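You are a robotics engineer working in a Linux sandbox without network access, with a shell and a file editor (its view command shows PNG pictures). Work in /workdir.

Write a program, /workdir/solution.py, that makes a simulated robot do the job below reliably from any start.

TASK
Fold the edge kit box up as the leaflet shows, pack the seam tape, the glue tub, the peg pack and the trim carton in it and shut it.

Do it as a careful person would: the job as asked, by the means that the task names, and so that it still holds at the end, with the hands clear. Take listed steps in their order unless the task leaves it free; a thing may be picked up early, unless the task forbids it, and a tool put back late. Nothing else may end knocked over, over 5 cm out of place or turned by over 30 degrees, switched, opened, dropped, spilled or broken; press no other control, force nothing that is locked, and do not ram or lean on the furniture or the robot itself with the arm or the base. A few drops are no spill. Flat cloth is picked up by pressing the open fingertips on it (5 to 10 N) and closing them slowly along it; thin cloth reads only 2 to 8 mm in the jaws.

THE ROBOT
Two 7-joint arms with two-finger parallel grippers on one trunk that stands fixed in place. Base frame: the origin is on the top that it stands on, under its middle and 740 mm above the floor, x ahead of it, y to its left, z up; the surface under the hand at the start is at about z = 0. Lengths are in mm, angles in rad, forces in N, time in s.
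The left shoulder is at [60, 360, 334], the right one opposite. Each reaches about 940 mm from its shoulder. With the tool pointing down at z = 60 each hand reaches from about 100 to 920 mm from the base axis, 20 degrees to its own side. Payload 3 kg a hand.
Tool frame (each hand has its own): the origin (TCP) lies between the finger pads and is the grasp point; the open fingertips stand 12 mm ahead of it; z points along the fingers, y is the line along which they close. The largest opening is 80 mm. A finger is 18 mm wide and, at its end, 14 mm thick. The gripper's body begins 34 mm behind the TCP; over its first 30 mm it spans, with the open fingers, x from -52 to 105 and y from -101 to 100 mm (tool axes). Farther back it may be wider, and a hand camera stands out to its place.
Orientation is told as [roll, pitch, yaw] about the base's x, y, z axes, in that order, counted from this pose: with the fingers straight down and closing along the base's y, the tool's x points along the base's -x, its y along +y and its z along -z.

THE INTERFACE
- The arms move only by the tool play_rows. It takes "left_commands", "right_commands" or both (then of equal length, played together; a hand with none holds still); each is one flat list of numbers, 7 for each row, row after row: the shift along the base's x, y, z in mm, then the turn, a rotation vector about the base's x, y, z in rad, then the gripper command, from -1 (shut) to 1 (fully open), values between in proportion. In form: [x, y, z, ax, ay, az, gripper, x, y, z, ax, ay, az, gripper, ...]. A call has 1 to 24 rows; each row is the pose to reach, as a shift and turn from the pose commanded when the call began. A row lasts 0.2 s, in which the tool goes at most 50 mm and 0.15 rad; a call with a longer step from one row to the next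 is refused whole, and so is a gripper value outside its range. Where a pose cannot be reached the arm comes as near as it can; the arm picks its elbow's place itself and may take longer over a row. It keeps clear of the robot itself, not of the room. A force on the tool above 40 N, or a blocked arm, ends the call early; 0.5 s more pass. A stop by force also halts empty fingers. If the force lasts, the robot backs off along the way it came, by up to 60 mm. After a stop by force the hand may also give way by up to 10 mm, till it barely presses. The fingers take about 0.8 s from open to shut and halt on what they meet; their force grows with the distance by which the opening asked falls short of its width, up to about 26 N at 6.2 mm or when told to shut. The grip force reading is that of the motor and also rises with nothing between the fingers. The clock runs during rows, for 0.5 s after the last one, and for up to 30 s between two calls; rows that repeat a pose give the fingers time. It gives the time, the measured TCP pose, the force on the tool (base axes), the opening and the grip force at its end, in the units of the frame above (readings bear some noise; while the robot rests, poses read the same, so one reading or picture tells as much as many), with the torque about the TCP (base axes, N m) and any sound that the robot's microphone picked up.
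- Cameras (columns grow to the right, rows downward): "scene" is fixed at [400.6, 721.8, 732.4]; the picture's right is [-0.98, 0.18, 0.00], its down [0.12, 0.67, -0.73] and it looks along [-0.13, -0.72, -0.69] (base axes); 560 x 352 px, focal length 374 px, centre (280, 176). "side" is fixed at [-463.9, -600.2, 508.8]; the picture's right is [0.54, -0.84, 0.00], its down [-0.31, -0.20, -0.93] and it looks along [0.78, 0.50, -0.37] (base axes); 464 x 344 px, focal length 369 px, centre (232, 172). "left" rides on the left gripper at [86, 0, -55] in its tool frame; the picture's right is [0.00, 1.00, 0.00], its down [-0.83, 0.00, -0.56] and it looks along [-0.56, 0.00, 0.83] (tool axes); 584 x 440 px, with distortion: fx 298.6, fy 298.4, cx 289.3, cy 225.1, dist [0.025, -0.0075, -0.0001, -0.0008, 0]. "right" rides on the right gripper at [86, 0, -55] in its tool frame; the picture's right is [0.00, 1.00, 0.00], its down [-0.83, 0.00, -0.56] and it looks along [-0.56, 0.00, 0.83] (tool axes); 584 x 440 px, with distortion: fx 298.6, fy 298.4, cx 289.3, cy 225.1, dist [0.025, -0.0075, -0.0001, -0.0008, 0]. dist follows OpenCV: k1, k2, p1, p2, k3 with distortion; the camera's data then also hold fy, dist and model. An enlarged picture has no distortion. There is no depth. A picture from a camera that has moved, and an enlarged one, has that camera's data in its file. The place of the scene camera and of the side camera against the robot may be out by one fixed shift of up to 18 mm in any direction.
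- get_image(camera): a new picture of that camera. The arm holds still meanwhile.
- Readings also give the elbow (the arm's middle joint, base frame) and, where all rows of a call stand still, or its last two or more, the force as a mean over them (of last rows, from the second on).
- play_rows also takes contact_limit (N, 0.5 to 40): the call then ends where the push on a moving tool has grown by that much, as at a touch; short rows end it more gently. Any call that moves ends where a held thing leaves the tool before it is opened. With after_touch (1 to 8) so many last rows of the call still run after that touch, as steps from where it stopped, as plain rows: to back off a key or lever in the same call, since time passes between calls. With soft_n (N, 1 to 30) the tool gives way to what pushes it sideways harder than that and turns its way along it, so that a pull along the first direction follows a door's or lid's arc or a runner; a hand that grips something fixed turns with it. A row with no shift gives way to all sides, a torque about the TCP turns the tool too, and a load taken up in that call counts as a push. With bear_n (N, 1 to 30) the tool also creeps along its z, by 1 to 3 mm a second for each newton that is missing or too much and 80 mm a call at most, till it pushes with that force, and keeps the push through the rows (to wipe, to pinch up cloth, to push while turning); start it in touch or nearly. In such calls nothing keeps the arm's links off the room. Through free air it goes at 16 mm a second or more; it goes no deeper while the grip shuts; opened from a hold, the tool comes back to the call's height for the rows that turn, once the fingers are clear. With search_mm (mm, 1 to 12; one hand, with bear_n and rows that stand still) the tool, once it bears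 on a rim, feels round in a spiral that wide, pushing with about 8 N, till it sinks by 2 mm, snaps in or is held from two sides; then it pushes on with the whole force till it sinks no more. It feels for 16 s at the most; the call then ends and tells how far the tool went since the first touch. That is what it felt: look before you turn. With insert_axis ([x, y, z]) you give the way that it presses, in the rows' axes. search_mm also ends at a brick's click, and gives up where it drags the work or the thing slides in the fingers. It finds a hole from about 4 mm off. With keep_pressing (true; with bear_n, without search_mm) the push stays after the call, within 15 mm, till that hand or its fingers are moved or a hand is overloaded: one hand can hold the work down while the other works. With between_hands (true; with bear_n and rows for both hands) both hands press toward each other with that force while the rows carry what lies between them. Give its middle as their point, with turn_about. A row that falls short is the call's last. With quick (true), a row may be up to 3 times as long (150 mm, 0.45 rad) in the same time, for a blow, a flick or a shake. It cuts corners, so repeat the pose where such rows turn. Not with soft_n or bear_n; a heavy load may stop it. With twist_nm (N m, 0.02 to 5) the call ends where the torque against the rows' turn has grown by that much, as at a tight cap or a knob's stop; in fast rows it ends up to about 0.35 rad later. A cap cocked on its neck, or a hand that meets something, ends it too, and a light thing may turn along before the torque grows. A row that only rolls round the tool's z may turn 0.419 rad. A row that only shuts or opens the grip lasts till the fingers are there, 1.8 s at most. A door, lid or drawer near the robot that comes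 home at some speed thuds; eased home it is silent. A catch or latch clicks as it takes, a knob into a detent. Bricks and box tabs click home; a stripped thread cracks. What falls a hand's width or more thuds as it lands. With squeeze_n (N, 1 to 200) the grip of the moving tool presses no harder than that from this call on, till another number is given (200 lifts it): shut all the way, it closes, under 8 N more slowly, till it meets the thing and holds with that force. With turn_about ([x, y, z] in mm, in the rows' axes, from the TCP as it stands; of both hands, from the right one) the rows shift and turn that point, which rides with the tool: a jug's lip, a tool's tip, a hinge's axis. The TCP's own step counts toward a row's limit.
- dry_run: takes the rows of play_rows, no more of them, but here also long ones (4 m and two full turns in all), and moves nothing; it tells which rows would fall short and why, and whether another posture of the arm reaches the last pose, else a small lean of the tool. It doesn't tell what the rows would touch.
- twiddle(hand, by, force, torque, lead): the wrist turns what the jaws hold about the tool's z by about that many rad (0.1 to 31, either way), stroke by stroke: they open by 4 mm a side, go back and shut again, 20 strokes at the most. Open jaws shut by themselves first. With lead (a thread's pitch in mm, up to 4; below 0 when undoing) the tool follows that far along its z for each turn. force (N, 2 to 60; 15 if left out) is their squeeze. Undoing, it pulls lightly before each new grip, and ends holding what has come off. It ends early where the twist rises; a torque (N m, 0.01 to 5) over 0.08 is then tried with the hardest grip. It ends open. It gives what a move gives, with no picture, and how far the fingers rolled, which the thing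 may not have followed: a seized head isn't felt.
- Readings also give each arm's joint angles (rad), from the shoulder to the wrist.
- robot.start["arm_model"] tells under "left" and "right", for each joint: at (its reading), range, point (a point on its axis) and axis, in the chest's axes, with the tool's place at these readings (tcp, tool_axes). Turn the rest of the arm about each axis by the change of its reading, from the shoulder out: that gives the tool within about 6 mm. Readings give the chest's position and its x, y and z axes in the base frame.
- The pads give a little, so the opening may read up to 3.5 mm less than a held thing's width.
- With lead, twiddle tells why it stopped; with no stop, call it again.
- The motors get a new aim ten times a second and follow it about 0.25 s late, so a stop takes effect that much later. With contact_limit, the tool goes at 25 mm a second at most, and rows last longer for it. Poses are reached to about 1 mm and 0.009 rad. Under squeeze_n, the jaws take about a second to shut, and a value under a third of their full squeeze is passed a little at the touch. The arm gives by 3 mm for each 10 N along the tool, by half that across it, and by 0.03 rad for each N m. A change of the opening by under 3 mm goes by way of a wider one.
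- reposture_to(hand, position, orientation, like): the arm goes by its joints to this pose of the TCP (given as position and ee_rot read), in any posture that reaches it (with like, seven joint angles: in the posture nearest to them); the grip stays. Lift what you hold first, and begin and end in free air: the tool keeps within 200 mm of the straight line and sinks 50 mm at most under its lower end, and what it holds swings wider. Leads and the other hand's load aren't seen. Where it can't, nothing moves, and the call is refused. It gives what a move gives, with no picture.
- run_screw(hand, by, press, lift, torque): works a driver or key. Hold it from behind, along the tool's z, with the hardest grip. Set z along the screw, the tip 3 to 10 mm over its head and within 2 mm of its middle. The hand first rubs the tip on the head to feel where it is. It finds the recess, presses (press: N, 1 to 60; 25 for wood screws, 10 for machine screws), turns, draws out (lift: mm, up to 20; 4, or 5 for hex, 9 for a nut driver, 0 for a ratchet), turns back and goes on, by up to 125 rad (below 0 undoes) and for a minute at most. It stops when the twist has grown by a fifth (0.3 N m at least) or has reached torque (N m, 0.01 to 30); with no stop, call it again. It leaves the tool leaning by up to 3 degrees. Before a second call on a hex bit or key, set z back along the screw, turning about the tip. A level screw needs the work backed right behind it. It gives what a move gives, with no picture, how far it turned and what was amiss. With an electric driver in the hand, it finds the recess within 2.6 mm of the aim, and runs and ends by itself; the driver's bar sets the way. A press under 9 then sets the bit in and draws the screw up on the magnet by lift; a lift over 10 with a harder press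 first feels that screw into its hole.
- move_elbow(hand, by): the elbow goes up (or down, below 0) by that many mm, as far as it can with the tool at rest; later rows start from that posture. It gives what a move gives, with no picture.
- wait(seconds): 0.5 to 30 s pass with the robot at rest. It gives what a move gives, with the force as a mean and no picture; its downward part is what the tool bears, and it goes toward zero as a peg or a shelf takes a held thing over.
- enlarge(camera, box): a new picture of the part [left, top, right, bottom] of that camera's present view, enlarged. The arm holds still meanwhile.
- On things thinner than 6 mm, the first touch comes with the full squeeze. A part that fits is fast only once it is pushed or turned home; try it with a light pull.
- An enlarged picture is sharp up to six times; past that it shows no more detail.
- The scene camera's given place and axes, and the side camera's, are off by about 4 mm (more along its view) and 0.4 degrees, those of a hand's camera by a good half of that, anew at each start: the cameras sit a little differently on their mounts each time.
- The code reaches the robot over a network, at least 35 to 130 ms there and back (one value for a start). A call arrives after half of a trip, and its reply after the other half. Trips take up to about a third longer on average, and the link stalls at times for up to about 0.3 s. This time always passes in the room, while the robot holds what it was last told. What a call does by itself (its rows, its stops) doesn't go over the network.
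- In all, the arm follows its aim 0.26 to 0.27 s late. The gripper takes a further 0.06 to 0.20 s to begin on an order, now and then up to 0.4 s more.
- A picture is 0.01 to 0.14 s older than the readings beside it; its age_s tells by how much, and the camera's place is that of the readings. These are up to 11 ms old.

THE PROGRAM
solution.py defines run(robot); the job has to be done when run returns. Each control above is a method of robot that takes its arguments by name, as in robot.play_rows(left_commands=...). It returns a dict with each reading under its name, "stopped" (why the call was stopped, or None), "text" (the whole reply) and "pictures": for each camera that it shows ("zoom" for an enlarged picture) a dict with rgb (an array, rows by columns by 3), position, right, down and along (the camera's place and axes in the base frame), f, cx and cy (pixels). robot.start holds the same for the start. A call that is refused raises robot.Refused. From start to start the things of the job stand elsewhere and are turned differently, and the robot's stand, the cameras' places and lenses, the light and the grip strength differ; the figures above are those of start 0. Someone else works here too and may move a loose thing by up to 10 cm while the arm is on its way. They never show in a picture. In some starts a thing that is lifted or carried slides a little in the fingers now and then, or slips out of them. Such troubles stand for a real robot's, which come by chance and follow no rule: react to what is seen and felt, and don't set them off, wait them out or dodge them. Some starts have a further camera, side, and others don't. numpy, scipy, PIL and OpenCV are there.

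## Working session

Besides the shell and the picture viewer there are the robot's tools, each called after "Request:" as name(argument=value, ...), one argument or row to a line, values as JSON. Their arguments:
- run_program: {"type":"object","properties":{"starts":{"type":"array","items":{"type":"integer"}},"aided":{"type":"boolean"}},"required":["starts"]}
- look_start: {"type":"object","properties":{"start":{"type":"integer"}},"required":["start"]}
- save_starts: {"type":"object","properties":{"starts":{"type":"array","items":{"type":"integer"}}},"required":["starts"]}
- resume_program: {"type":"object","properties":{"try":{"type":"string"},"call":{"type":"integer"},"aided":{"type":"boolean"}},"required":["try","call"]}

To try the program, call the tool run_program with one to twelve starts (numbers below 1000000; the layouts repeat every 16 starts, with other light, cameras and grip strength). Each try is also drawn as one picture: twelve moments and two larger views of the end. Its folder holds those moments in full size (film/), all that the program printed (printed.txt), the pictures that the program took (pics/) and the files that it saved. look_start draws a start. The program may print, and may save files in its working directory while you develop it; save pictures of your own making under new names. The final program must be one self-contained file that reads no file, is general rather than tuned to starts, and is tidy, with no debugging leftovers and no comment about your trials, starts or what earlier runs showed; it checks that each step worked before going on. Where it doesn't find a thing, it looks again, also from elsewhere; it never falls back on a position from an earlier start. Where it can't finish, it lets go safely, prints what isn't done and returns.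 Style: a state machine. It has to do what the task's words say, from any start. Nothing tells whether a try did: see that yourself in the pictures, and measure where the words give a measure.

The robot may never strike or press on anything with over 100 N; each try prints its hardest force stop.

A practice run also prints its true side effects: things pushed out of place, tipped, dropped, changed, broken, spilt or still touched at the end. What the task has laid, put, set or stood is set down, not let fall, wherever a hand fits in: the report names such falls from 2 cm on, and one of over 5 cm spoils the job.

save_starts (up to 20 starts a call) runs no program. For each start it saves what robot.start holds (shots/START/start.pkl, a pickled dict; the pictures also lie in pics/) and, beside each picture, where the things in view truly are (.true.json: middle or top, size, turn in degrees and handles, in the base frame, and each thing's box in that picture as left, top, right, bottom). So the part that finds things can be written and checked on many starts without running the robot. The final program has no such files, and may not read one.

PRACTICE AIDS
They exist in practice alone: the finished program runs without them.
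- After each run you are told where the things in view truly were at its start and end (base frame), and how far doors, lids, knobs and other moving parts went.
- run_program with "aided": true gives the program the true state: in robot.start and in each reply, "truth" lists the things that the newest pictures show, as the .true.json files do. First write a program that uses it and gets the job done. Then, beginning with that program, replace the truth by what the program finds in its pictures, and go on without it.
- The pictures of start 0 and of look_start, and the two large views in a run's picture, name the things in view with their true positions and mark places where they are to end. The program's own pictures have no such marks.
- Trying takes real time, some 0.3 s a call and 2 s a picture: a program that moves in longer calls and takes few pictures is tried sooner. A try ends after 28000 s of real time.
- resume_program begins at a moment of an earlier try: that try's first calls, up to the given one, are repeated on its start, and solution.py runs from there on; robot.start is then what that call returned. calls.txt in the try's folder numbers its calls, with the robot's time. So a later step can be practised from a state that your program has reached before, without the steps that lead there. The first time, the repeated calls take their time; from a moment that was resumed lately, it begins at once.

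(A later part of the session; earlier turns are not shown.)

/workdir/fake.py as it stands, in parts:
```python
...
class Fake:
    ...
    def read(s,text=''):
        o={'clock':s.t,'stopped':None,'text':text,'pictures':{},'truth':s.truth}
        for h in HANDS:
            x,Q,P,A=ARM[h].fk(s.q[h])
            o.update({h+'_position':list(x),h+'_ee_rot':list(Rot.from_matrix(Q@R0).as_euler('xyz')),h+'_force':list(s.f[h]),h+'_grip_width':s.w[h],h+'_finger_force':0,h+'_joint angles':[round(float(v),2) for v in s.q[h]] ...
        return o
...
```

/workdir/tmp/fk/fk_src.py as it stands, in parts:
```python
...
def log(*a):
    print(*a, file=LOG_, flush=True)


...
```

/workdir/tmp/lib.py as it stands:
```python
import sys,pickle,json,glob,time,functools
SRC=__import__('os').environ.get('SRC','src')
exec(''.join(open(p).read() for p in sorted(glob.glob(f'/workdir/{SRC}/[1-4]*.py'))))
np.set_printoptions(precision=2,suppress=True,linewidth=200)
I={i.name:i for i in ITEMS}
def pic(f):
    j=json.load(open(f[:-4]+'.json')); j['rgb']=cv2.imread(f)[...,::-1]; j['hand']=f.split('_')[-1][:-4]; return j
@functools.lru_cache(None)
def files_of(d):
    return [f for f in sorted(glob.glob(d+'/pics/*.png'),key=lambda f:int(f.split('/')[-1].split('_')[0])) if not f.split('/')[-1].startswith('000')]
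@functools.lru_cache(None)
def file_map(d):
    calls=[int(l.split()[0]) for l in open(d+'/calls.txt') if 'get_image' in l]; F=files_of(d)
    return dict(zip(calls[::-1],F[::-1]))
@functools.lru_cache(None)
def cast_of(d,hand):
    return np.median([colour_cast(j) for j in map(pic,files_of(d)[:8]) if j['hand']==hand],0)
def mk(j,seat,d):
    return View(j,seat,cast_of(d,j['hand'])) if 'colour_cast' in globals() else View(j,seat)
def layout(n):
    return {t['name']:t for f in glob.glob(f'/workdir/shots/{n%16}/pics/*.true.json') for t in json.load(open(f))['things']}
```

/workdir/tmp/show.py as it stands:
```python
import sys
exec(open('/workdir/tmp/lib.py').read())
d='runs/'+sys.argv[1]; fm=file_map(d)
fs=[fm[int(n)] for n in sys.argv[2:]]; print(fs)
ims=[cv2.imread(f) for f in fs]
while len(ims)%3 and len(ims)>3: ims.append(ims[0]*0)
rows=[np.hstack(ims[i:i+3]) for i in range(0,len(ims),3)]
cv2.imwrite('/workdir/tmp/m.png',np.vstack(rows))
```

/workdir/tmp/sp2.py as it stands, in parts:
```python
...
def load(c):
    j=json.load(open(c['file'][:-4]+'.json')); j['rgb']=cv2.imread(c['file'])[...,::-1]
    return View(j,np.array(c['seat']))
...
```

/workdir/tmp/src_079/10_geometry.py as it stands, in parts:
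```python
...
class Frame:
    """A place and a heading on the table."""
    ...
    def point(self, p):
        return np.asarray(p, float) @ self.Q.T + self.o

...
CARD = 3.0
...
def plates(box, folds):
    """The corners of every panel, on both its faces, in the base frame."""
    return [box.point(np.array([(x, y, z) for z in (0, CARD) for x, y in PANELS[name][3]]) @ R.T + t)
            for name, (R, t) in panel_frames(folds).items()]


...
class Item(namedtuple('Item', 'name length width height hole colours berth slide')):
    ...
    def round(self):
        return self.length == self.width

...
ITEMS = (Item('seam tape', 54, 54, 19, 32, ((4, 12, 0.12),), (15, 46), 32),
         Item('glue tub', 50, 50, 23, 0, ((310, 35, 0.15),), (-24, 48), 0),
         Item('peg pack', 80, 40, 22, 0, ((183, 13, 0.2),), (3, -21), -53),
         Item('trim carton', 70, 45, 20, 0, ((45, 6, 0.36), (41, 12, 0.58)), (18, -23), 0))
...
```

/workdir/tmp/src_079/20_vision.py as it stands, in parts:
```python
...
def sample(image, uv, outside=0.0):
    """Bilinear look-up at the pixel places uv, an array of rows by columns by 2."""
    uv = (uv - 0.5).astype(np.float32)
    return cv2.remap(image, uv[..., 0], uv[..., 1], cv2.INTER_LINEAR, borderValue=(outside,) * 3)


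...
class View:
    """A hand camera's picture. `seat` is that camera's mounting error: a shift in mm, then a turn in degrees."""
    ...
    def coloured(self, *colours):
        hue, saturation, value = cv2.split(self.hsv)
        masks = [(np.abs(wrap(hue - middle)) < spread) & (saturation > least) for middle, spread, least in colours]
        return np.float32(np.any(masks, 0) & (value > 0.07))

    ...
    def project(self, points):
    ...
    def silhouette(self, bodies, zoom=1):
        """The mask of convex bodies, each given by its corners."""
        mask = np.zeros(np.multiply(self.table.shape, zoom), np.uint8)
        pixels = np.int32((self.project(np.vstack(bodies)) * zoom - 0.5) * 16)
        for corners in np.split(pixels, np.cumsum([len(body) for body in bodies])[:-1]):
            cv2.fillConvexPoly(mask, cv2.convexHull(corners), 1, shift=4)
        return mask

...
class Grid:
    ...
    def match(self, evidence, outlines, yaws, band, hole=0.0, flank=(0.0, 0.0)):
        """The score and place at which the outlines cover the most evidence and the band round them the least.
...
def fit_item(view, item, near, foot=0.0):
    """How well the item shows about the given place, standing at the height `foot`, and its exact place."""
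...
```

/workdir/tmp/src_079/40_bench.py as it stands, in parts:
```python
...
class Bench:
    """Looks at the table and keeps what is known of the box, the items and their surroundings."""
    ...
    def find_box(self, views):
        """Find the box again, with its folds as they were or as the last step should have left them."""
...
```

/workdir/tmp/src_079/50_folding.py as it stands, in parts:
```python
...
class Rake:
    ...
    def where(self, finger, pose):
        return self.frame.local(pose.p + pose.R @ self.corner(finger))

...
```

```bash
cd /workdir; f(){ grep -B$3 -A$4 -m1 "$2" runs/079_start$1/log.txt | sed -e 's/ F([-0-1]\{1,2\}\.[0-9],[-0-1]\{1,2\}\.[0-9],[-0-1]\{1,2\}\.[0-9])//g' | cut -c1-240; echo; }; f 210 'shut the lid: FORCED' 3 16; f 222 'shut the lid: FORCED' 1 8; f 222 'left side: stopped' 8 3; f 214 'out of reach$' 6 2
```

```text
608 t1215 tuck_flap:39<shut_lid:4   L(-7.6,93.9,33.9) w42.0 |  (316.9,-63.2,-8.5)
609 t1219 tuck_flap:42<shut_lid:4   R(34.1,-75.5,58.2) F(-0.7,-1.7,2.1) w0.1 | FL=98 LBE=90 RBE=90 LID=80 (316.5,-62.7,-8.4)
610 t1221 tuck_flap:43<shut_lid:4   R(34.3,-75.2,57.3) F(1.0,-1.3,7.3) w0.1 |  (316.3,-63.2,-8.1)
*** TROUBLE in shut the lid: FORCED
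611 t1223 let_go:14<recover:1   L(-6.2,106.5,73.3) w41.0 R(34.3,-75.1,57.1) F(-0.0,-1.4,9.6) w0.1 |  (316.3,-63.2,-8.1)
612 t1224 let_go:14<recover:1   R(34.4,-79.8,57.7) w2.4 | FL=92 (315.9,-58.8,-7.5) STOP stopped in row 2 (right hand): the force on the tool passed its limit at 40 N (the readings are from after the stop); the commanded pose is now the me
*** TROUBLE in recovery: stopped in row 2 (right hand): the force on the tool passed its limit at 40 N (the readings are from after the stop); the commanded pose is now the measured one
613 t1225 let_go:9<recover:1   R(31.4,-79.8,58.0) w21.9 |  (317.6,-59.4,-6.7)
614 t1227 let_go:14<recover:1   L(-4.2,114.7,112.5) w41.0 R(31.5,-79.7,57.9) w21.9 |  (317.6,-59.5,-6.8)
615 t1229 let_go:14<recover:1   R(36.0,-95.8,94.6) w21.9 |  (317.6,-59.4,-6.7)
616 t1230 let_go:15<recover:1   R(37.2,-95.5,109.9) w21.9 |  (317.6,-59.4,-6.7)
617 t1233 let_go:15<recover:1   L(-36.5,226.2,247.6) w80.0 R(6.2,-110.8,247.7) w80.2 |  (317.7,-59.3,-7.0)
618 t1234 let_go:15<recover:1 reposture_to  L(-35.4,227.1,248.0) w80.0 |  (317.7,-59.3,-7.0)
  FIT ok 0.1s (318.3,-60.2,-6.6) n148 0.87 err(0.8,-0.8,0.4) BW=86/86 LID=92/80 LBE=90/90 RBE=90/89
=== shut the lid | call 620 t1234 real 1827
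621 t1238 shut_lid:6   L(-14.0,9.8,99.9) w41.0 |  (317.6,-59.3,-6.7)
622 t1240 shut_lid:7   L(-13.9,10.5,66.7) w41.0 | LID=84 (317.6,-59.3,-6.7)
623 t1240 shut_lid:7   L(-13.7,10.0,66.2) F(0.9,1.3,2.2) w41.0 |  (317.6,-59.2,-6.7)
624 t1241 shut_lid:7   L(-14.5,9.8,65.6) F(1.1,0.7,2.0) w41.0 |  (317.1,-59.8,-6.7)
625 t1243 shut_lid:8   L(-14.6,8.0,55.2) F(0.5,-0.2,2.0) w41.0 | LID=94 FL=86 (317.1,-60.1,-6.8)

579 t1152 tuck_flap:43<shut_lid:4   L(-8.5,92.6,31.4) F(-0.5,2.3,-0.2) w40.1 R(35.4,-78.4,56.2) F(-1.6,-1.9,8.0) w0.0 |  (315.8,-64.6,-9.2)
*** TROUBLE in shut the lid: FORCED
580 t1154 let_go:14<recover:1   L(-9.7,93.1,50.4) w40.1 R(29.8,-79.8,57.5) F(-0.5,-0.1,5.3) w13.6 | FL=92 BW=86 RBE=89 LID=81 (319.8,-64.2,-7.7) STOP stopped in row 5 (right hand): the force on the tool passed its limit at 40 N (the reading
*** TROUBLE in recovery: stopped in row 5 (right hand): the force on the tool passed its limit at 40 N (the readings are from after the stop); the commanded pose is now the measured one
581 t1156 let_go:9<recover:1   R(19.8,-79.5,58.8) F(-1.6,0.5,5.3) w34.0 |  (327.2,-66.1,-5.9)
582 t1158 let_go:14<recover:1   L(-13.7,105.8,90.6) w40.1 R(19.8,-79.5,58.7) F(-1.2,-0.3,7.1) w34.0 |  (327.2,-66.1,-5.9)
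583 t1160 let_go:14<recover:1   R(23.8,-95.1,94.5) w34.0 |  (327.2,-66.1,-5.9)
584 t1161 let_go:15<recover:1   L(-13.8,105.3,108.9) w40.1 R(25.1,-96.1,107.9) w34.0 |  (327.2,-66.1,-5.9)
585 t1164 let_go:15<recover:1   L(-41.8,232.1,248.2) w80.1 R(-7.1,-104.3,249.3) w79.5 |  (327.1,-66.1,-5.9)
586 t1165 let_go:15<recover:1 reposture_to  L(-41.7,233.2,248.0) w80.1 |  (327.1,-66.1,-5.9)

155 t264 look:2<carry_blank:19   L(27.5,193.6,248.0) w79.6 R(9.9,-144.9,246.9) w80.1 |  (292.3,-26.2,2.9)
  FIT ok 0.0s (293.4,-26.6,2.9) n381 0.99 err(1.0,-0.5,0.0) 
158 t269 crease:4<fold_side:5   L(51.1,36.0,85.6) w0.1 R(-152.9,-11.7,68.7) w58.3 |  (292.4,-26.3,2.9)
159 t272 hold_down:2<crease:5   L(51.2,35.9,15.5) w0.1 |  (292.4,-26.3,2.9)
160 t273 hold_down:3<crease:5   L(50.8,36.2,7.8) w0.1 |  (292.6,-26.1,2.9) touch
161 t275 hold_down:5<crease:5   L(50.8,36.0,5.5) F(-5.6,3.6,22.4) w0.1 |  (292.8,-26.3,2.9)
162 t277 lift_edge:9<crease:8   L(50.9,36.0,5.6) F(-6.0,3.3,24.4) w0.1 R(-151.5,-12.6,6.0) w53.6 |  (292.8,-26.3,2.9)
163 t279 lift_edge:10<crease:8   L(51.2,36.2,6.8) F(-0.9,1.5,4.7) w0.1 R(-149.9,-11.4,0.6) w53.6 |  (292.8,-26.1,2.9) STOP stopped in row 5 (right hand): the force on the tool passed its limit at 40 N (the readings are from after the stop);
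*** TROUBLE in fold up the left side: stopped in row 5 (right hand): the force on the tool passed its limit at 40 N (the readings are from after the stop); the commanded pose is now the measured one
164 t281 let_go:14<recover:1   L(57.0,43.4,46.4) w0.1 |  (292.8,-26.1,2.9)
165 t283 let_go:14<recover:1   R(-150.0,-12.7,42.4) w53.6 |  (292.8,-26.1,2.9)
166 t285 let_go:15<recover:1   L(56.8,43.7,107.8) w0.1 R(-149.2,-12.3,108.0) w53.6 |  (292.8,-26.1,2.9)

  SPOT peg pack 1.75 (81.0,-573.0,8.0) moved(-3.0,-1.0) err(2.0,0.0) -1 z[0.0, 22.0] tilt0 pic [(82, 'right')]
83 t139 drag:3<draw_out:4   R(81.7,-571.7,35.5) w0.0 |  
84 t140 drag:4<draw_out:4   R(81.6,-572.3,26.7) w0.0 |   touch
85 t141 drag:4<draw_out:4   R(81.5,-572.3,26.7) w0.0 |   touch
86 t142 drag:6<draw_out:4   R(80.7,-572.0,26.7) F(-0.7,0.3,3.9) w0.0 |  
87 t146 drag:7<draw_out:4   R(109.1,-521.7,26.5) F(-1.2,-1.9,5.0) w0.0 ql(0.17,-0.67,-0.34,2.67,-0.23,1.12,-1.05) qr(-0.64,0.10,-0.54,3.03,-0.01,0.55,-0.10) |  
*** TROUBLE in clear the table: a pose is out of reach
88 t152 let_go:14<recover:1   R(-238.5,-215.5,64.7) w0.0 qr(-2.31,-0.23,1.25,3.01,0.29,0.76,-0.30) |  (248.0,-239.9,23.9)
89 t153 let_go:15<recover:1   R(-239.9,-215.9,109.7) w0.0 qr(-2.04,-0.49,1.03,3.01,0.43,1.01,-0.45) |  (248.0,-239.9,23.9)
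```

```bash
cd /workdir; python3 - <<'E'
import re,glob,numpy as np
rows=[]
for f in sorted(glob.glob('runs/07[0-9]_start*/log.txt')):
    L=open(f).read().split('\n')
    for i,l in enumerate(L):
        if ' lift_edge:9<' in l and 'lift_edge:10' in L[i+1]:
            def z(s):
                m=re.findall(r'([LR])\(([-\d.]+),([-\d.]+),([-\d.]+)\)',s)
                m=[q for q in m if abs(float(q[1]))>100 or abs(float(q[2]))>185]
                return float(m[0][3]) if m else np.nan
            j=i+1
            while 'lift_edge:10' in L[j+1]: j+=1
            rows.append((z(l),z(L[i+1]),z(L[j]),j-i,'STOP' in L[i+1],l.split('<')[1][:9],f[5:17]))
a=np.array([r[:4] for r in rows],float); print(len(a))
ok=~np.isnan(a).any(1); a=a[ok]
print(np.percentile(a,[0,5,50,95,100],axis=0)); print(np.corrcoef(a[:,0],a[:,1])[0,1], np.std(a[:,1]), np.std(a[:,1]-a[:,0]))
print([r for r in rows if r[4]]); print(sorted(rows,key=lambda r:r[1])[:12])
E
```

```text
248
[[0.5 0.3 0.5 1. ]
 [0.9 0.6 0.7 1. ]
 [6.8 1.6 1.3 3. ]
 [8.3 2.6 2.3 3. ]
 [9.2 3.4 2.8 3. ]]
0.29425445703977227 0.660877009901571 2.646268331482285
[(6.0, 0.6, 0.6, 1, True, 'crease:8 ', '079_start222')]
[(7.1, 0.3, 1.4, 3, False, 'crease:8 ', '078_start210'), (5.8, 0.3, 1.4, 3, False, 'crease:8 ', '078_start220'), (6.3, 0.3, 1.6, 3, False, 'crease:8 ', '079_start222'), (5.5, 0.4, 1.5, 3, False, 'crease:8 ', '079_start212'), (6.0, 0.4, 1.2, 3, False, 'roll_fron', '079_start223'), (6.5, 0.5, 1.1, 3, False, 'crease:8 ', '075_start208'), (6.4, 0.5, 1.9, 3, False, 'roll_fron', '078_start209'), (6.3, 0.5, 0.9, 3, False, 'crease:8 ', '078_start222'), (6.0, 0.5, 0.9, 3, False, 'crease:8 ', '079_start211'), (6.6, 0.5, 1.6, 3, False, 'crease:8 ', '079_start212'), (6.0, 0.5, 1.7, 3, False, 'crease:8 ', '079_start220'), (6.4, 0.5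, 1.0, 3, False, 'crease:8 ', '079_start223')]
```

```bash
cd /workdir; python3 - <<'E'
import re,glob,numpy as np
rows=[]
for f in sorted(glob.glob('runs/07[0-9]_start*/log.txt')):
    L=open(f).read().split('\n')
    for i,l in enumerate(L):
        if ' lift_edge:9<' in l and 'lift_edge:10' in L[i+1]:
            def z(s):
                m=re.findall(r'([LR])\(([-\d.]+),([-\d.]+),([-\d.]+)\)',s)
                m=[q for q in m if abs(float(q[1]))>100 or abs(float(q[2]))>185]
                return float(m[0][3]) if m else np.nan
            j=i+1
            while 'lift_edge:10' in L[j+1]: j+=1
            rows.append((z(l),z(L[i+1]),z(L[j])))
a=np.array(rows,float); a=a[~np.isnan(a).any(1)&(a[:,0]>4)]
print(len(a), np.corrcoef(a[:,0],a[:,1])[0,1], np.polyfit(a[:,0],a[:,1],1), np.std(a[:,0]), np.std(a[:,1]-a[:,2]), np.std(a[:,1]-a[:,2]-(a[:,0]-7)))
print(np.percentile(a[:,1],[0,5,50,95,100]), np.percentile(a[:,1]-(a[:,0]-7),[0,5,50,95,100]), np.percentile(a[:,2],[0,5,50,95,100]))
E
```

```text
177 0.5001437688976982 [ 0.41677988 -1.36762322] 0.8420767022427476 0.8556858551718792 0.9006900791393383
[0.3  0.5  1.6  2.72 3.4 ] [-1.1   0.3   1.4   2.32  5.3 ] [0.5  0.7  1.3  2.22 2.6 ]
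```

```bash
cd /workdir; ls runs/079_start222; grep -il hardest runs/079_start222/*.* ; grep -ih 'hardest' runs/07[6-9]_start*/*.txt | sort | uniq -c | sort -k1nr | head -20; cat dev.py | head -70
```

```text
calls.txt
film
film.png
joints.txt
log.txt
looks.pkl
pics
printed.txt
snaps.pkl
solution.py


# ================================================================ development logging (not part of the final program)
import pickle, time, sys, base64, zlib, traceback
np.set_printoptions(precision=1, suppress=True, linewidth=220)
D_ = dict(n=0, t=0.0, known={}, things={}, t0=time.time(), box=None, job=None, pics=[], cpu=0.0, tilt=0, notes=[])
LOG_ = open('log.txt', 'w')
QLOG_ = open('joints.txt', 'w')
RENAME_ = {'lid flap': 'flap', 'left lid wing': 'left wing', 'right lid wing': 'right wing'}
RESUME_ = None
STOP_AT_ = None
PATCH_ = lambda job: None


def log(*a):
    print(*a, file=LOG_, flush=True)


def ab_(n):
    return 'LID' if n == 'lid' else 'FL' if n == 'flap' else ''.join(w[0] for w in n.split()).upper()


def v_(v, d=1):
    return '(' + ','.join(f'{x:.{d}f}' for x in v) + ')'


def fr_(f):
    return f'({f.o[0]:.1f},{f.o[1]:.1f},{f.yaw:.1f})'


def remember_(reply):
    truth = reply.get('truth') or []
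    changed = {}
    for x in truth:
        if 'now' in x:
            n = RENAME_.get(x['name'][13:], x['name'][13:])
            if abs(D_['known'].get(n, 0) - x['now']) >= 1:
                changed[n] = x['now']
            D_['known'][n] = x['now']
        elif 'centre' in x:
            D_['things'][x['name']] = x
    b = [x for x in truth if x['name'] == 'edge kit box']
    if b:
        box = Frame(*b[0]['centre'][:2], b[0]['yaw'])
        D_['tilt'] = b[0]['tilt']
        C = {'right side': (111, 0), 'left side': (-111, 0), 'front wall': (0, -106), 'back wall': (0, 106), 'lid': (0, 207),
             'wall top': (0, -134), 'flap': (0, 303.4)}
        T = panel_frames(D_['known'])
        a, w = [(0, 0)], [b[0]['centre'][:2]]
        for x in truth:
            n = RENAME_.get(x['name'][13:], x['name'][13:])
            if n in C and (n not in ('lid', 'flap') or any(y['name'].endswith('back wall') for y in truth)):
                a.append((T[n][0] @ [*C[n], 1.5] + T[n][1])[:2]); w.append(x['centre'][:2])
        if len(a) > 3:
            a, w = np.array(a, float), np.array(w, float)
            a0, w0 = a - a.mean(0), w - w.mean(0)
            yaw = math.degrees(math.atan2((a0[:, 0] * w0[:, 1] - a0[:, 1] * w0[:, 0]).sum(), (a0 * w0).sum()))
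            box = Frame(*(w.mean(0) - turn_z(yaw)[:2, :2] @ a.mean(0)), yaw)
        D_['box'] = box
    return changed


HB_ = {'body': ((0, 0, -67), (20, 102, 33)), 'mid': ((0, 0, -72), (31, 55, 28)), 'small': ((-40, 0, -61), (12, 18, 19)),
       'cam': ((90, 0, -62), (15, 18, 18)), 'brk': ((50, 0, -76), (30, 8, 12))}


def hand_sdf_(P, pose):
    L = (P - pose.p) @ pose.R
    o = {}
    for n, (c, h) in HB_.items():
```

```bash
cd /workdir; cat tmp/t_looks.py | head -40; grep -n 'looks\|LOOK' dev.py; grep -A2 -h 'shut_lid:12\|shut_lid:11' runs/07[89]_start*/log.txt | grep FIT | cut -c1-140
```

```text
exec(open('/workdir/tmp/lib.py').read())
R=[]
for d in sys.argv[1:]:
    d='/workdir/runs/'+d; M=file_map(d)
    for L in pickle.load(open(d+'/looks.pkl','rb')):
        if not L['true'] or len(L['pics'])>2: continue
        b=Bench(None); b.box,b.folds,b.hoped,b.settled=Frame(*L['box']),L['folds'],L['hoped'],L['locked']
        V=[mk(pic(M[n]),L['seats'][h],d) for n,h in L['pics']]
        got={}
        plain=fit_box
        def fit_box(*a,**k): got['f']=plain(*a,**k); return got['f']
        ok=b.find_box(V); fit_box=plain; f=got['f']
        e=[abs(v-L['known'].get(k,0)) for k,v in f.folds.items() if k not in b.settled and not k.endswith('ear')]
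        row=[np.linalg.norm(f.box.o[:2]-L['true'][:2]),abs(f.box.yaw-L['true'][2]),max(e or [0]),f.share,f.matched]
        R.append(row)
        if not ok or row[0]>2.5 or row[2]>8 and 'shut' not in L['at']: print(d[-11:],L['at'],ok,np.round(row,2))
print(len(R)); print(np.percentile(R,[0,3,50,97,100],axis=0).T)
180:    D_.setdefault('looks', []).append(before)
181:    pickle.dump(D_['looks'], open('looks.pkl', 'wb'))
  FIT ok 0.1s (318.9,-63.5,-8.8) n227 0.95 err(0.8,-0.5,-0.1) BW=109/88 LID=92/94 LBE=90/90 RBE=90/92
  FIT ok 0.1s (317.3,-63.2,-8.0) n231 0.98 err(1.4,-0.9,-0.1) BW=88/88 LID=92/94 LBE=90/90 RBE=90/92
  FIT ok 0.1s (314.9,-64.3,-9.5) n238 0.97 err(1.0,0.8,-0.2) BW=111/88 LID=94/94 LBE=90/89 RBE=90/90
  FIT ok 0.1s (317.2,-61.2,-9.4) n222 0.95 err(0.8,0.3,0.3) BW=88/88 LID=92/94 LBE=90/90 RBE=90/92
  FIT ok 0.1s (314.7,-64.6,-9.4) n245 0.97 err(0.9,-0.4,-0.1) BW=111/88 LID=92/94 LBE=90/89 RBE=90/91
  FIT ok 0.1s (318.3,-60.6,-8.1) n231 0.95 err(1.5,-0.6,0.0) BW=109/87 LID=92/93 LBE=90/90 RBE=90/91
  FIT ok 0.1s (315.7,-66.1,-9.2) n232 1.00 err(0.1,-0.6,-0.1) BW=87/88 LID=92/95 LBE=90/89 RBE=90/92
  FIT ok 0.1s (315.3,-60.4,-9.0) n225 0.98 err(1.1,0.6,-0.0) BW=88/88 LID=92/94 LBE=90/90 RBE=90/91
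  FIT ok 0.1s (319.8,-64.0,-9.3) n229 0.97 err(1.4,0.3,-0.1) BW=100/88 LID=92/94 LBE=90/89 RBE=90/91
  FIT ok 0.1s (316.7,-61.7,-9.1) n240 0.97 err(0.2,-0.8,-0.1) BW=108/88 LID=92/93 LBE=90/90 RBE=90/91
  FIT ok 0.1s (311.8,-57.1,-9.5) n234 0.95 err(0.6,-0.4,-0.0) BW=106/88 LID=92/94 LBE=90/90 RBE=90/92
  FIT ok 0.1s (317.8,-60.5,-6.7) n231 0.98 err(0.7,-0.5,-0.1) BW=87/88 LID=92/94 LBE=90/90 RBE=90/89
  FIT ok 0.1s (316.8,-66.6,-9.4) n227 0.99 err(0.6,-0.5,-0.2) BW=87/88 LID=92/93 LBE=90/89 RBE=90/89
  FIT ok 0.1s (316.5,-61.7,-9.8) n265 0.96 err(0.5,0.7,-0.1) BW=111/88 LID=91/93 LBE=90/89 RBE=90/91
  FIT ok 0.1s (319.3,-63.1,-9.0) n214 0.92 err(1.4,0.4,-0.0) BW=109/88 LID=92/93 LBE=90/90 RBE=90/90
  FIT ok 0.1s (311.9,-63.2,-9.7) n222 0.96 err(0.7,-0.7,-0.1) BW=100/88 LID=92/94 LBE=90/89 RBE=90/92
  FIT ok 0.1s (319.1,-59.6,-7.5) n220 0.96 err(1.3,-1.0,0.3) BW=102/88 LID=93/94 LBE=90/90 RBE=90/89
  FIT ok 0.1s (316.2,-66.0,-9.5) n223 0.94 err(0.3,-0.2,-0.1) BW=99/87 LID=92/93 LBE=90/89 RBE=90/91
  FIT ok 0.1s (327.0,-67.3,-5.9) n219 0.97 err(1.0,-0.4,-0.1) BW=109/88 LID=92/94 LBE=90/89 RBE=90/89
  FIT ok 0.1s (318.8,-62.6,-9.8) n218 0.94 err(1.1,0.2,-0.1) BW=100/88 LID=92/94 LBE=90/89 RBE=90/91
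```

```bash
cd /workdir; cat > tmp/t_shut.py <<'E'
exec(open('/workdir/tmp/lib.py').read())
d='/workdir/runs/'+sys.argv[1]; M=file_map(d)
Ls=[L for L in pickle.load(open(d+'/looks.pkl','rb'))][-2:]
ims=[]
for L in Ls:
    print(L['at'],L['folds'],L['hoped'],{k:L['known'].get(k) for k in('back wall','lid','flap')})
    b=Bench(None); b.box,b.folds,b.hoped,b.settled=Frame(*L['box']),L['folds'],L['hoped'],L['locked']
    V=[mk(pic(M[n]),L['seats'][h],d) for n,h in L['pics']]
    b.find_box(V); print(b.folds['back wall'],b.folds['lid'])
    row=[]
    for v,(n,h) in zip(V,L['pics']):
        im=cv2.imread(M[n]); m=v.silhouette(plates(b.box,b.folds))
        cs,_=cv2.findContours(m,cv2.RETR_LIST,cv2.CHAIN_APPROX_NONE); cv2.drawContours(im,cs,-1,(0,255,0),1); row.append(im)
    ims.append(np.hstack(row))
cv2.imwrite('/workdir/tmp/m.png',np.vstack(ims))
E
python3 tmp/t_shut.py 079_start210
```

```text
look:3<recover:6 {'back wall': np.float64(41.90410640471709), 'lid': np.float64(8.658266969344403), 'right wing': np.float64(93.31827979699449), 'left wing': np.float64(91.04644577771845), 'flap': np.float64(64.49202032756406), 'left back ear': 90.47999999999999, 'right back ear': 90.47999999999999, 'left side': 90.0, 'right side': 90.0, 'left front ear': 90.0, 'right front ear': 90.0, 'front wall': 90.0, 'wall top': 90.0, 'inner wall': 90.0} {'back wall': 88.0, 'lid': 92.0, 'flap': 87.0} {'back wall': 86.1, 'lid': 80.2, 'flap': 91.6}
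85.94066005690422 91.97486287492487
look:3<shut_lid:12 {'back wall': np.float64(85.94066005690422), 'lid': np.float64(91.97486287492487), 'flap': 87.0, 'right wing': np.float64(93.31827979699449), 'left wing': np.float64(91.04644577771845), 'left back ear': 90.47999999999999, 'right back ear': 90.47999999999999, 'left side': 90.0, 'right side': 90.0, 'left front ear': 90.0, 'right front ear': 90.0, 'front wall': 90.0, 'wall top': 90.0, 'inner wall': 90.0} {} {'back wall': 87.5, 'lid': 93.6, 'flap': 86.1}
87.47492166876741 91.92642975440846
```

View /workdir/tmp/m.png

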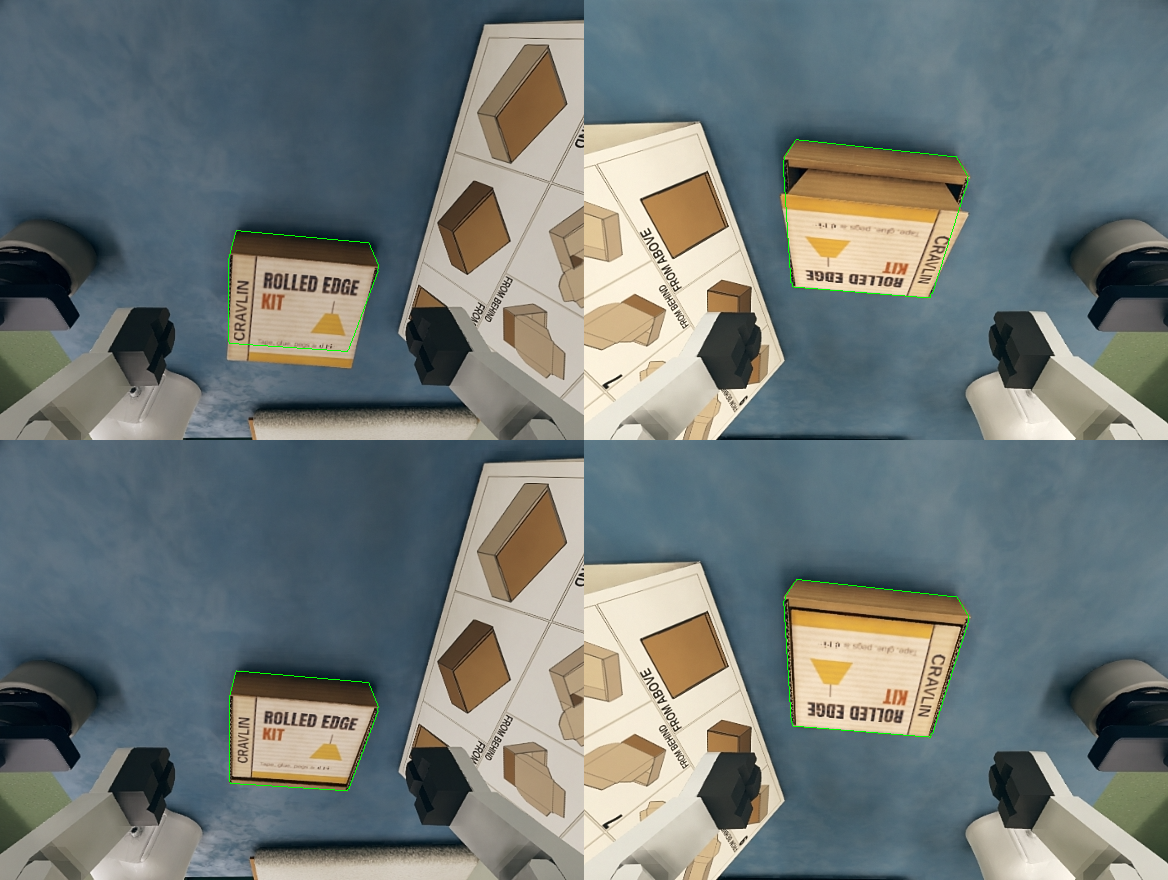

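```bash
cd /workdir; cat > tmp/t_shut2.py <<'E'
exec(open('/workdir/tmp/lib.py').read())
import os
for d in sorted(glob.glob('/workdir/runs/07[3-9]_start*')):
    if not os.path.exists(d+'/looks.pkl'): continue
    M=file_map(d)
    for L in pickle.load(open(d+'/looks.pkl','rb'))[-2:]:
        if L['known'].get('lid',0)<60 or len(L['pics'])>2: continue
        try: V=[mk(pic(M[n]),L['seats'][h],d) for n,h in L['pics']]
        except Exception as e: print(d,e); continue
        b=Bench(None); b.box,b.folds,b.hoped,b.settled=Frame(*L['box']),L['folds'],L['hoped'],L['locked']
        b.find_box(V); v=V[0]
        o=[]
        for z in (56,58,60,62,64,68):
            uv=v.project(b.box.point([(x,-76,z) for x in range(-60,61,5)]))[None]
            o.append((sample(v.table,uv).mean(),(sample(v.tint,uv)<0).mean()))
        print(d[-12:],L['known']['lid'],' '.join(f'{a:.1f}/{c:.1f}' for a,c in o))
E
python3 tmp/t_shut2.py | awk '{k=$4" "$5" "$6" "$7" "$8; c[k]++; e[k]=$1" "$2} END{for(k in c) print c[k], k, e[k]}' | sort -k1nr
```

```text
5 0.9/1.0 1.0/1.0 1.0/1.0 1.0/1.0 1.0/1.0 079_start214 93.4
4 0.6/1.0 1.0/1.0 1.0/1.0 1.0/1.0 1.0/1.0 079_start222 93.5
4 0.7/1.0 1.0/1.0 1.0/1.0 1.0/1.0 1.0/1.0 079_start223 93.7
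4 0.8/1.0 1.0/1.0 1.0/1.0 1.0/1.0 1.0/1.0 079_start212 93.4
3 0.0/0.0 0.0/0.0 0.0/0.0 0.0/0.0 0.0/0.0 079_start222 80.6
3 0.5/1.0 1.0/1.0 1.0/1.0 1.0/1.0 1.0/1.0 078_start223 94.0
1 1.0/1.0 1.0/1.0 1.0/1.0 1.0/1.0 1.0/1.0 078_start214 94.0
```

```bash
cd /workdir; cat tmp/sp4.py | head -40; python3 - <<'E'
import pickle,collections
c=pickle.load(open('/workdir/tmp/spots.pkl','rb'))
print(len(c), collections.Counter((x['name'],x['foot']) for x in c)); print(sorted({x['d'][-12:-9] for x in c}))
print(c[0])
E
```

```text
exec(open('/workdir/tmp/lib.py').read())
cases=pickle.load(open('/workdir/tmp/spots.pkl','rb'))
out=[]
for a in sys.argv[1:]:
    d,n=a.split(','); c=[c for c in cases if c['d'].endswith(d) and c['n']==int(n)][0]
    j=pic(c['file']); v=mk(j,np.array(c['seat']),c['d']); item=I[c['name']]; near=Frame(*c['near']); foot=c['foot']
    s,p=fit_item(v,item,near,foot)
    grid = Grid(near.o[:2] - 70, near.o[:2] + 70, 0.5)
    uv=v.project(grid.places(foot+item.height))
    e=sample(v.evidence(item,foot==3),uv)
    im=cv2.cvtColor(np.uint8(127+127*e),cv2.COLOR_GRAY2BGR)
    for f,col in ((p,(0,0,255)),(Frame(*c['true']),(0,200,0))):
        cv2.polylines(im,[np.int32(((footprint(item,f)[:,:2]-grid.low)[:,::-1]+0.25)*2)],True,col,1)
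    out.append(np.vstack([sample(np.ascontiguousarray(j['rgb'][...,::-1]),uv),im]))
    H=sample(v.hsv,uv); print(a,H[140,::14].round(2).T)
cv2.imwrite('/workdir/tmp/v.png',np.hstack(out))
659 Counter({('glue tub', 0): 142, ('seam tape', 0): 136, ('trim carton', 0): 128, ('peg pack', 0): 118, ('glue tub', 3): 20, ('peg pack', 3): 19, ('seam tape', 3): 18, ('trim carton', 3): 18, ('seam tape', 32): 15, ('glue tub', 32): 15, ('peg pack', 32): 15, ('trim carton', 32): 15})
['/06', '/07', 's/0']
{'d': '/workdir/runs/066_start11', 'n': 418, 'file': '/workdir/runs/066_start11/pics/474_right.png', 'name': 'seam tape', 'score': 1.79, 'near': (373.0, -376.0, 0.0), 'true': (372.0, -377.0, 0.0), 'z': 0.0, 'tilt': 0, 'foot': 0, 'seat': [1.6899513866827476, -1.2757296730339032, 0.5426401941601003, -0.30427696444886954, 0.09400602555327686, -0.19436837921139108], 'err': [0.0, 1.0]}
```

```bash
cd /workdir; grep -n "SPOT" -B12 -A6 dev.py | head -60; ls tmp/*.py | tr '\n' ' '
```

```text
180-    D_.setdefault('looks', []).append(before)
181-    pickle.dump(D_['looks'], open('looks.pkl', 'wb'))
182-    return ok
183-
184-
185-Bench.find_box = find_box_
186-plain_fit_item_ = fit_item
187-
188-
189-def fit_item(view, item, near, foot=0.0, **k):
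190-    score, place = plain_fit_item_(view, item, near, foot, **k)
191-    x = D_['things'].get(item.name)
192:    s = f'  SPOT {item.name} {score:.2f} {fr_(place)} moved{v_((place.o - near.o)[:2])}'
193-    if x:
194-        s += f' err{v_(place.o[:2] - x["centre"][:2])} {0 if item.round else wrap(place.yaw - x["yaw"], 0, 180):.0f} z{x["foot_top_z"]} tilt{x["tilt"]}'
195-    if foot:
196-        s += f' inbox{v_(D_["job"].bench.box.local(place.o)[:2])}'
197-    log(s, 'pic', D_['pics'][-1:])
198-    return score, place
tmp/c1.py tmp/cols.py tmp/cols2.py tmp/cols3.py tmp/cols4.py tmp/cov.py tmp/d1.py tmp/d2.py tmp/d3.py tmp/d4.py tmp/d5.py tmp/dbg.py tmp/e.py tmp/ed1.py tmp/ed2.py tmp/ed3.py tmp/ed4.py tmp/ed5.py tmp/ed6.py tmp/edge.py tmp/fake_sol.py tmp/fits.py tmp/g1.py tmp/g2.py tmp/gr.py tmp/lib.py tmp/m1.py tmp/moves.py tmp/o1.py tmp/o2.py tmp/o3.py tmp/o4.py tmp/o5.py tmp/o6.py tmp/o7.py tmp/o8.py tmp/o9.py tmp/old_roll.py tmp/ov.py tmp/p1.py tmp/pc.py tmp/pk.py tmp/pk3.py tmp/rolltab.py tmp/s1.py tmp/s2.py tmp/s22.py tmp/show.py tmp/sp2.py tmp/sp3.py tmp/sp4.py tmp/sp5.py tmp/spots.py tmp/sub.py tmp/sweep.py tmp/t.py tmp/t2.py tmp/t_looks.py tmp/t_shut.py tmp/t_shut2.py tmp/t_spots.py tmp/t_survey.py tmp/v.py tmp/v1.py tmp/v10.py tmp/v2.py tmp/v3.py tmp/v4.py tmp/v5.py tmp/v6.py tmp/v7.py tmp/v9.py tmp/w1.py tmp/x1.py 
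```

```bash
cd /workdir; cat > tmp/inbox.py <<'E'
exec(open('/workdir/tmp/lib.py').read())
import os
cases=[]
for d in sorted(glob.glob('/workdir/runs/07[3-9]_start*')):
    if not os.path.exists(d+'/looks.pkl'): continue
    M=file_map(d); seats=pickle.load(open(d+'/looks.pkl','rb'))[-1]['seats']
    for l in open(d+'/log.txt'):
        m=re.match(r'  SPOT (\w+ \w+) ([-\d.]+) \(([-\d.]+),([-\d.]+),([-\d.]+)\) moved\(([-\d.]+),([-\d.]+)\) err\(([-\d.]+),([-\d.]+)\) ([-\d]+) z\[([\d.]+).*tilt(\d+) inbox.*pic \[\((\d+),',l)
        if m and int(m[13]) in M:
            g=[float(x) for x in m.groups()[1:]]
            if g[9]>5 or g[10]>5: continue
            p=np.array(g[1:3])
            cases.append(dict(d=d,n=int(g[11]),name=m[1],score=g[0],near=(*(p-g[4:6]),g[3]),true=(*(p-g[6:8]),g[3]-g[8]),seat=seats['right'],file=M[int(g[11])]))
pickle.dump(cases,open('/workdir/tmp/inbox.pkl','wb')); print(len(cases))
E
python3 tmp/inbox.py; cat > tmp/t_inbox.py <<'E'
exec(open('/workdir/tmp/lib.py').read())
cases=pickle.load(open('/workdir/tmp/inbox.pkl','rb'))
def variant(self,item,boxed=False):
    own, (_, saturation, value) = self.coloured(*item.colours), cv2.split(self.hsv)
    others = [self.coloured(*other.colours) for other in ITEMS if other != item]
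    dark = value < 0.16
    shadow = dark * (self.tint > T)
    own = own * ~shadow + (value > 0.55) * (saturation < 0.3) * (1 - self.card)
    others += [self.card, shadow]
    return np.where(own > 0, 1, -np.max(others, 0)).astype(np.float32)
plain=View.evidence
R={}
for c in cases:
    if c['name'] not in sys.argv[1]: continue
    v=mk(pic(c['file']),np.array(c['seat']),c['d']); item=I[c['name']]; row=[]
    for ev,T in ((plain,0),(variant,0.0),(variant,-0.03)):
        View.evidence=ev
        s,p=fit_item(v,item,Frame(*c['near']),CARD); row+=[s,np.linalg.norm(p.o[:2]-c['true'][:2])]
    R.setdefault(c['name'],[]).append(row)
    if min(row[::2])<1.1 or max(row[1::2])>4: 
        if '079_start220' not in c['d'] or c['n']<500: print(c['d'][-12:],c['n'],c['name'],np.round(row,2))
for k,r in R.items(): print(k,len(r)); print(np.percentile(r,[3,50,90],axis=0))
E
python3 tmp/t_inbox.py 'glue tub seam tape'
```

```text
391
079_start215 629 glue tub [ 1.6  72.55  1.59  1.12  1.59  1.12]
079_start220 473 glue tub [0.55 9.22 0.97 1.   0.97 1.  ]
079_start220 475 glue tub [0.7  8.6  1.24 1.   1.23 1.  ]
079_start220 477 glue tub [ 0.35 82.54  0.68  8.06  0.67  8.94]
079_start220 496 glue tub [ 0.42 64.66  0.84  0.    0.77  7.07]
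079_start220 498 glue tub [0.71 8.06 1.26 1.   1.23 1.  ]
seam tape 159
[[1.67 0.49 1.47 0.49 1.53 0.49]
 [1.78 1.84 1.73 1.84 1.76 1.82]
 [1.83 2.83 1.8  2.83 1.81 2.83]]
glue tub 121
[[0.35 0.28 0.71 0.17 0.73 0.28]
 [1.63 1.02 1.64 1.   1.63 1.  ]
 [1.66 8.6  1.66 1.94 1.66 2.11]]
```

```bash
cd /workdir; grep -B3 -A3 "pic \[(629" runs/079_start215/log.txt | cut -c1-200 | head -12; python3 tmp/show.py 079_start215 629; python3 tmp/t_inbox.py 'peg pack trim carton'
```

```text
626 t1182 slide:12<pack:10   R(-12.0,-23.7,10.9) w0.0 |  (313.9,-59.0,-10.0)
627 t1184 look_in:2<slide:14   R(-11.5,-24.2,88.7) w0.0 |  (313.9,-59.0,-10.0)
628 t1187 look_in:4<slide:14   R(2.3,-2.3,170.5) w79.9 |  (313.9,-59.0,-10.0)
  SPOT peg pack 1.86 (263.6,-73.4,81.0) moved(0.0,1.0) err(0.6,0.6) 1 z[3.0, 25.0] tilt0 inbox(-50.2,-21.0) pic [(629, 'right')]
  SPOT seam tape 1.77 (371.4,-20.8,0.0) moved(0.0,0.0) err(1.4,0.2) 0 z[3.0, 22.0] tilt0 inbox(46.9,49.5) pic [(629, 'right')]
  SPOT glue tub 1.60 (263.2,-70.1,0.0) moved(-36.0,-62.0) err(-35.8,-63.1) 0 z[3.0, 26.0] tilt0 inbox(-51.1,-17.8) pic [(629, 'right')]
630 t1189 look:2<pack:15   R(16.5,-109.0,247.8) w79.9 |  (313.9,-59.0,-10.0)
631 t1190 look:2<pack:15 reposture_to  R(15.4,-109.7,247.7) w79.9 |  (313.9,-59.0,-10.0)
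  FIT ok 0.1s (314.3,-59.9,-10.1) n253 0.93 err(0.6,-0.8,-0.2) BW=40/41 LID=10/9 LBE=90/90 RBE=90/92
['runs/079_start215/pics/689_right.png']
075_start212 614 peg pack [ 1.93  0.54  1.6  10.39  1.62  9.48]
075_start212 637 peg pack [ 1.92  0.54  1.64 10.39  1.66  9.48]
078_start209 435 peg pack [1.82 0.81 1.4  9.   1.43 8.03]
078_start209 458 peg pack [1.9  1.2  1.49 9.   1.52 8.03]
078_start210 578 peg pack [ 1.88  0.32  1.48 13.6   1.51 12.12]
078_start210 601 peg pack [ 1.87  0.32  1.52 13.03  1.53 12.12]
078_start212 513 peg pack [ 1.93  1.34  1.56 11.26  1.58 10.44]
078_start212 536 peg pack [ 1.91  1.34  1.58 11.26  1.59  9.88]
078_start214 487 peg pack [1.9  1.49 1.49 8.83 1.5  8.83]
078_start214 510 peg pack [1.9  1.49 1.51 8.83 1.53 7.87]
078_start215 515 peg pack [ 1.84  0.86  1.4  13.9   1.42 12.71]
078_start215 569 peg pack [ 1.83  0.58  1.39 12.93  1.42 12.71]
078_start216 556 peg pack [ 1.89  0.91  1.46 15.18  1.48 14.81]
078_start216 579 peg pack [ 1.88  0.91  1.48 13.87  1.52 13.54]
078_start218 520 peg pack [ 1.87  1.52  1.36 16.37  1.38 15.94]
078_start218 543 peg pack [ 1.88  1.52  1.4  16.86  1.42 15.57]
078_start220 571 peg pack [ 1.79  0.85  1.31 16.2   1.35 15.29]
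078_start220 594 peg pack [ 1.78  1.82  1.33 15.76  1.36 15.29]
078_start222 489 peg pack [1.88 1.3  1.45 8.95 1.48 7.98]
078_start222 542 peg pack [1.9  1.3  1.44 8.95 1.47 7.98]
078_start223 515 peg pack [ 1.88  2.09  1.43 13.79  1.44 13.49]
078_start223 538 peg pack [ 1.83  2.56  1.34 15.08  1.36 12.53]
079_start208 529 peg pack [1.91 0.6  1.55 7.25 1.57 6.9 ]
079_start208 582 peg pack [1.89 0.6  1.54 6.68 1.56 6.9 ]
079_start209 466 peg pack [ 1.82  0.81  1.4  10.48  1.43  9.28]
079_start209 504 trim carton [1.58 1.   1.33 5.1  1.4  5.1 ]
079_start209 504 peg pack [1.85 0.81 1.43 9.28 1.45 9.28]
079_start209 514 peg pack [1.85 0.92 1.47 9.28 1.49 8.14]
079_start209 524 trim carton [1.65 0.58 1.58 4.51 1.58 1.53]
079_start209 524 peg pack [1.82 1.2  1.5  9.28 1.53 8.3 ]
079_start209 534 peg pack [1.86 0.22 1.55 9.28 1.59 8.3 ]
079_start209 559 trim carton [1.68 1.   1.59 4.12 1.59 1.  ]
079_start209 559 peg pack [ 1.82  0.81  1.43 11.45  1.47 10.48]
079_start209 569 peg pack [1.83 0.81 1.43 9.28 1.46 9.28]
079_start209 579 peg pack [ 1.84  0.81  1.49 10.48  1.51  9.52]
079_start209 592 peg pack [1.85 0.81 1.48 9.52 1.51 8.3 ]
079_start210 567 peg pack [ 1.85  0.7   1.45 13.69  1.48 12.36]
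079_start210 590 peg pack [ 1.89  0.7   1.46 13.69  1.49 11.92]
079_start211 521 peg pack [ 1.81  0.32  1.36 13.61  1.39 12.68]
079_start211 544 peg pack [ 1.75  0.32  1.4  13.29  1.42 12.33]
079_start212 554 peg pack [ 1.9   1.64  1.54 10.44  1.55  9.97]
079_start212 577 peg pack [ 1.91  1.04  1.53 10.44  1.57  8.78]
079_start214 560 peg pack [1.89 0.14 1.52 7.18 1.54 7.18]
079_start214 583 peg pack [1.89 0.14 1.52 8.37 1.54 7.4 ]
079_start215 629 peg pack [ 1.86  0.85  1.34 15.12  1.36 14.17]
079_start215 652 peg pack [ 1.82  0.85  1.33 16.07  1.34 14.17]
079_start216 521 peg pack [ 1.88  0.36  1.41 16.23  1.42 15.53]
079_start216 544 peg pack [ 1.9   0.36  1.4  16.23  1.42 15.26]
079_start218 536 peg pack [ 1.88  0.85  1.34 16.74  1.36 16.36]
079_start218 559 peg pack [ 1.87  0.85  1.35 16.36  1.38 15.43]
079_start222 536 peg pack [1.87 0.64 1.43 9.15 1.45 7.87]
079_start222 559 peg pack [1.87 0.64 1.45 7.87 1.48 6.93]
079_start223 557 peg pack [ 1.9   2.12  1.41 14.48  1.42 13.52]
079_start223 580 peg pack [ 1.89  1.22  1.38 15.45  1.39 14.48]
peg pack 82
[[ 1.8   0.    1.34  0.09  1.36  0.09]
 [ 1.88  0.81  1.52  9.    1.54  8.03]
 [ 1.9   1.52  1.76 15.73  1.77 14.77]]
trim carton 29
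[[1.63 0.46 1.52 0.46 1.54 0.46]
 [1.69 1.14 1.66 1.48 1.66 1.34]
 [1.74 2.22 1.72 3.79 1.73 2.33]]
```

View /workdir/tmp/m.png

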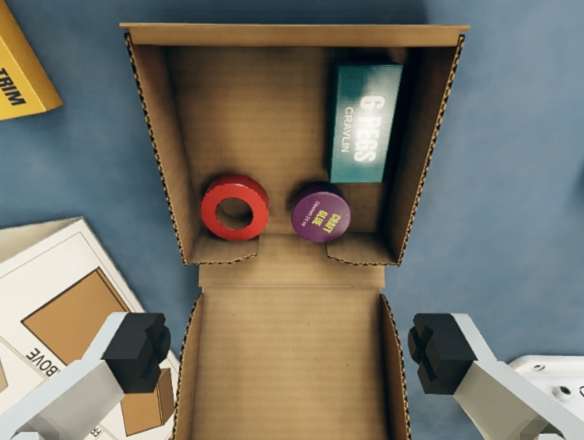

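```bash
cd /workdir; cat > tmp/t_inbox.py <<'E'
exec(open('/workdir/tmp/lib.py').read())
cases=pickle.load(open('/workdir/tmp/inbox.pkl','rb'))
def variant(self,item,boxed=False):
    own, (hue, saturation, value) = self.coloured(*item.colours), cv2.split(self.hsv)
    others = [self.coloured(*other.colours) for other in ITEMS if other != item]
    shadow = (value < 0.16) & (np.abs(hue - 280) > T)
    own = own * ~shadow
    own = own + (value > 0.55) * (saturation < 0.3) * (1 - self.card) * (cv2.blur(own,(K,K)) > 0.05)
    others += [self.card, shadow]
    return np.where(own > 0, 1, -np.max(others, 0)).astype(np.float32)
plain=View.evidence
R={}
for c in cases:
    v=mk(pic(c['file']),np.array(c['seat']),c['d']); item=I[c['name']]; row=[]
    for ev,T,K in ((plain,0,0),(variant,55,61),(variant,65,81)):
        View.evidence=ev
        s,p=fit_item(v,item,Frame(*c['near']),CARD); row+=[s,np.linalg.norm(p.o[:2]-c['true'][:2])]
    R.setdefault(c['name'],[]).append(row)
    if min(row[::2])<1.1 or max(row[1::2])>4: 
        if '079_start220' not in c['d'] or c['n']<500: print(c['d'][-12:],c['n'],c['name'],np.round(row,2))
for k,r in R.items(): print(k,len(r)); print(np.percentile(r,[3,50,90],axis=0))
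E
python3 tmp/t_inbox.py | tail -50
```

```text
078_start215 569 peg pack [1.83 0.58 1.45 0.58 1.27 4.68]
078_start218 520 peg pack [1.87 1.52 1.7  0.72 1.46 8.55]
078_start218 543 peg pack [1.88 1.52 1.75 0.72 1.53 6.41]
078_start220 594 peg pack [1.78 1.82 1.73 1.82 1.57 4.11]
079_start215 629 glue tub [ 1.6  72.55  1.59  1.12  1.59  1.12]
079_start218 536 peg pack [1.88 0.85 1.73 0.36 1.52 5.36]
079_start218 559 peg pack [1.87 0.85 1.7  0.85 1.53 4.66]
079_start220 473 glue tub [0.55 9.22 1.36 1.   1.4  0.  ]
079_start220 475 glue tub [0.7  8.6  1.42 0.   1.46 1.  ]
079_start220 477 glue tub [ 0.35 82.54  1.12  1.    1.13  1.  ]
079_start220 496 glue tub [ 0.42 64.66  1.36  1.    1.39  1.  ]
079_start220 498 glue tub [0.71 8.06 1.43 1.   1.46 0.  ]
seam tape 159
[[1.67 0.49 1.64 0.49 1.61 0.49]
 [1.78 1.84 1.77 1.84 1.77 1.84]
 [1.83 2.83 1.82 2.83 1.82 2.83]]
glue tub 121
[[0.35 0.28 1.15 0.28 1.16 0.  ]
 [1.63 1.02 1.64 1.   1.63 0.94]
 [1.66 8.6  1.67 1.84 1.67 1.7 ]]
peg pack 82
[[1.8  0.   1.59 0.04 1.41 0.04]
 [1.88 0.81 1.82 0.81 1.77 1.13]
 [1.9  1.52 1.86 1.52 1.86 3.24]]
trim carton 29
[[1.63 0.46 1.62 0.46 1.62 0.46]
 [1.69 1.14 1.69 1.3  1.69 1.36]
 [1.74 2.22 1.74 2.27 1.74 2.27]]
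```

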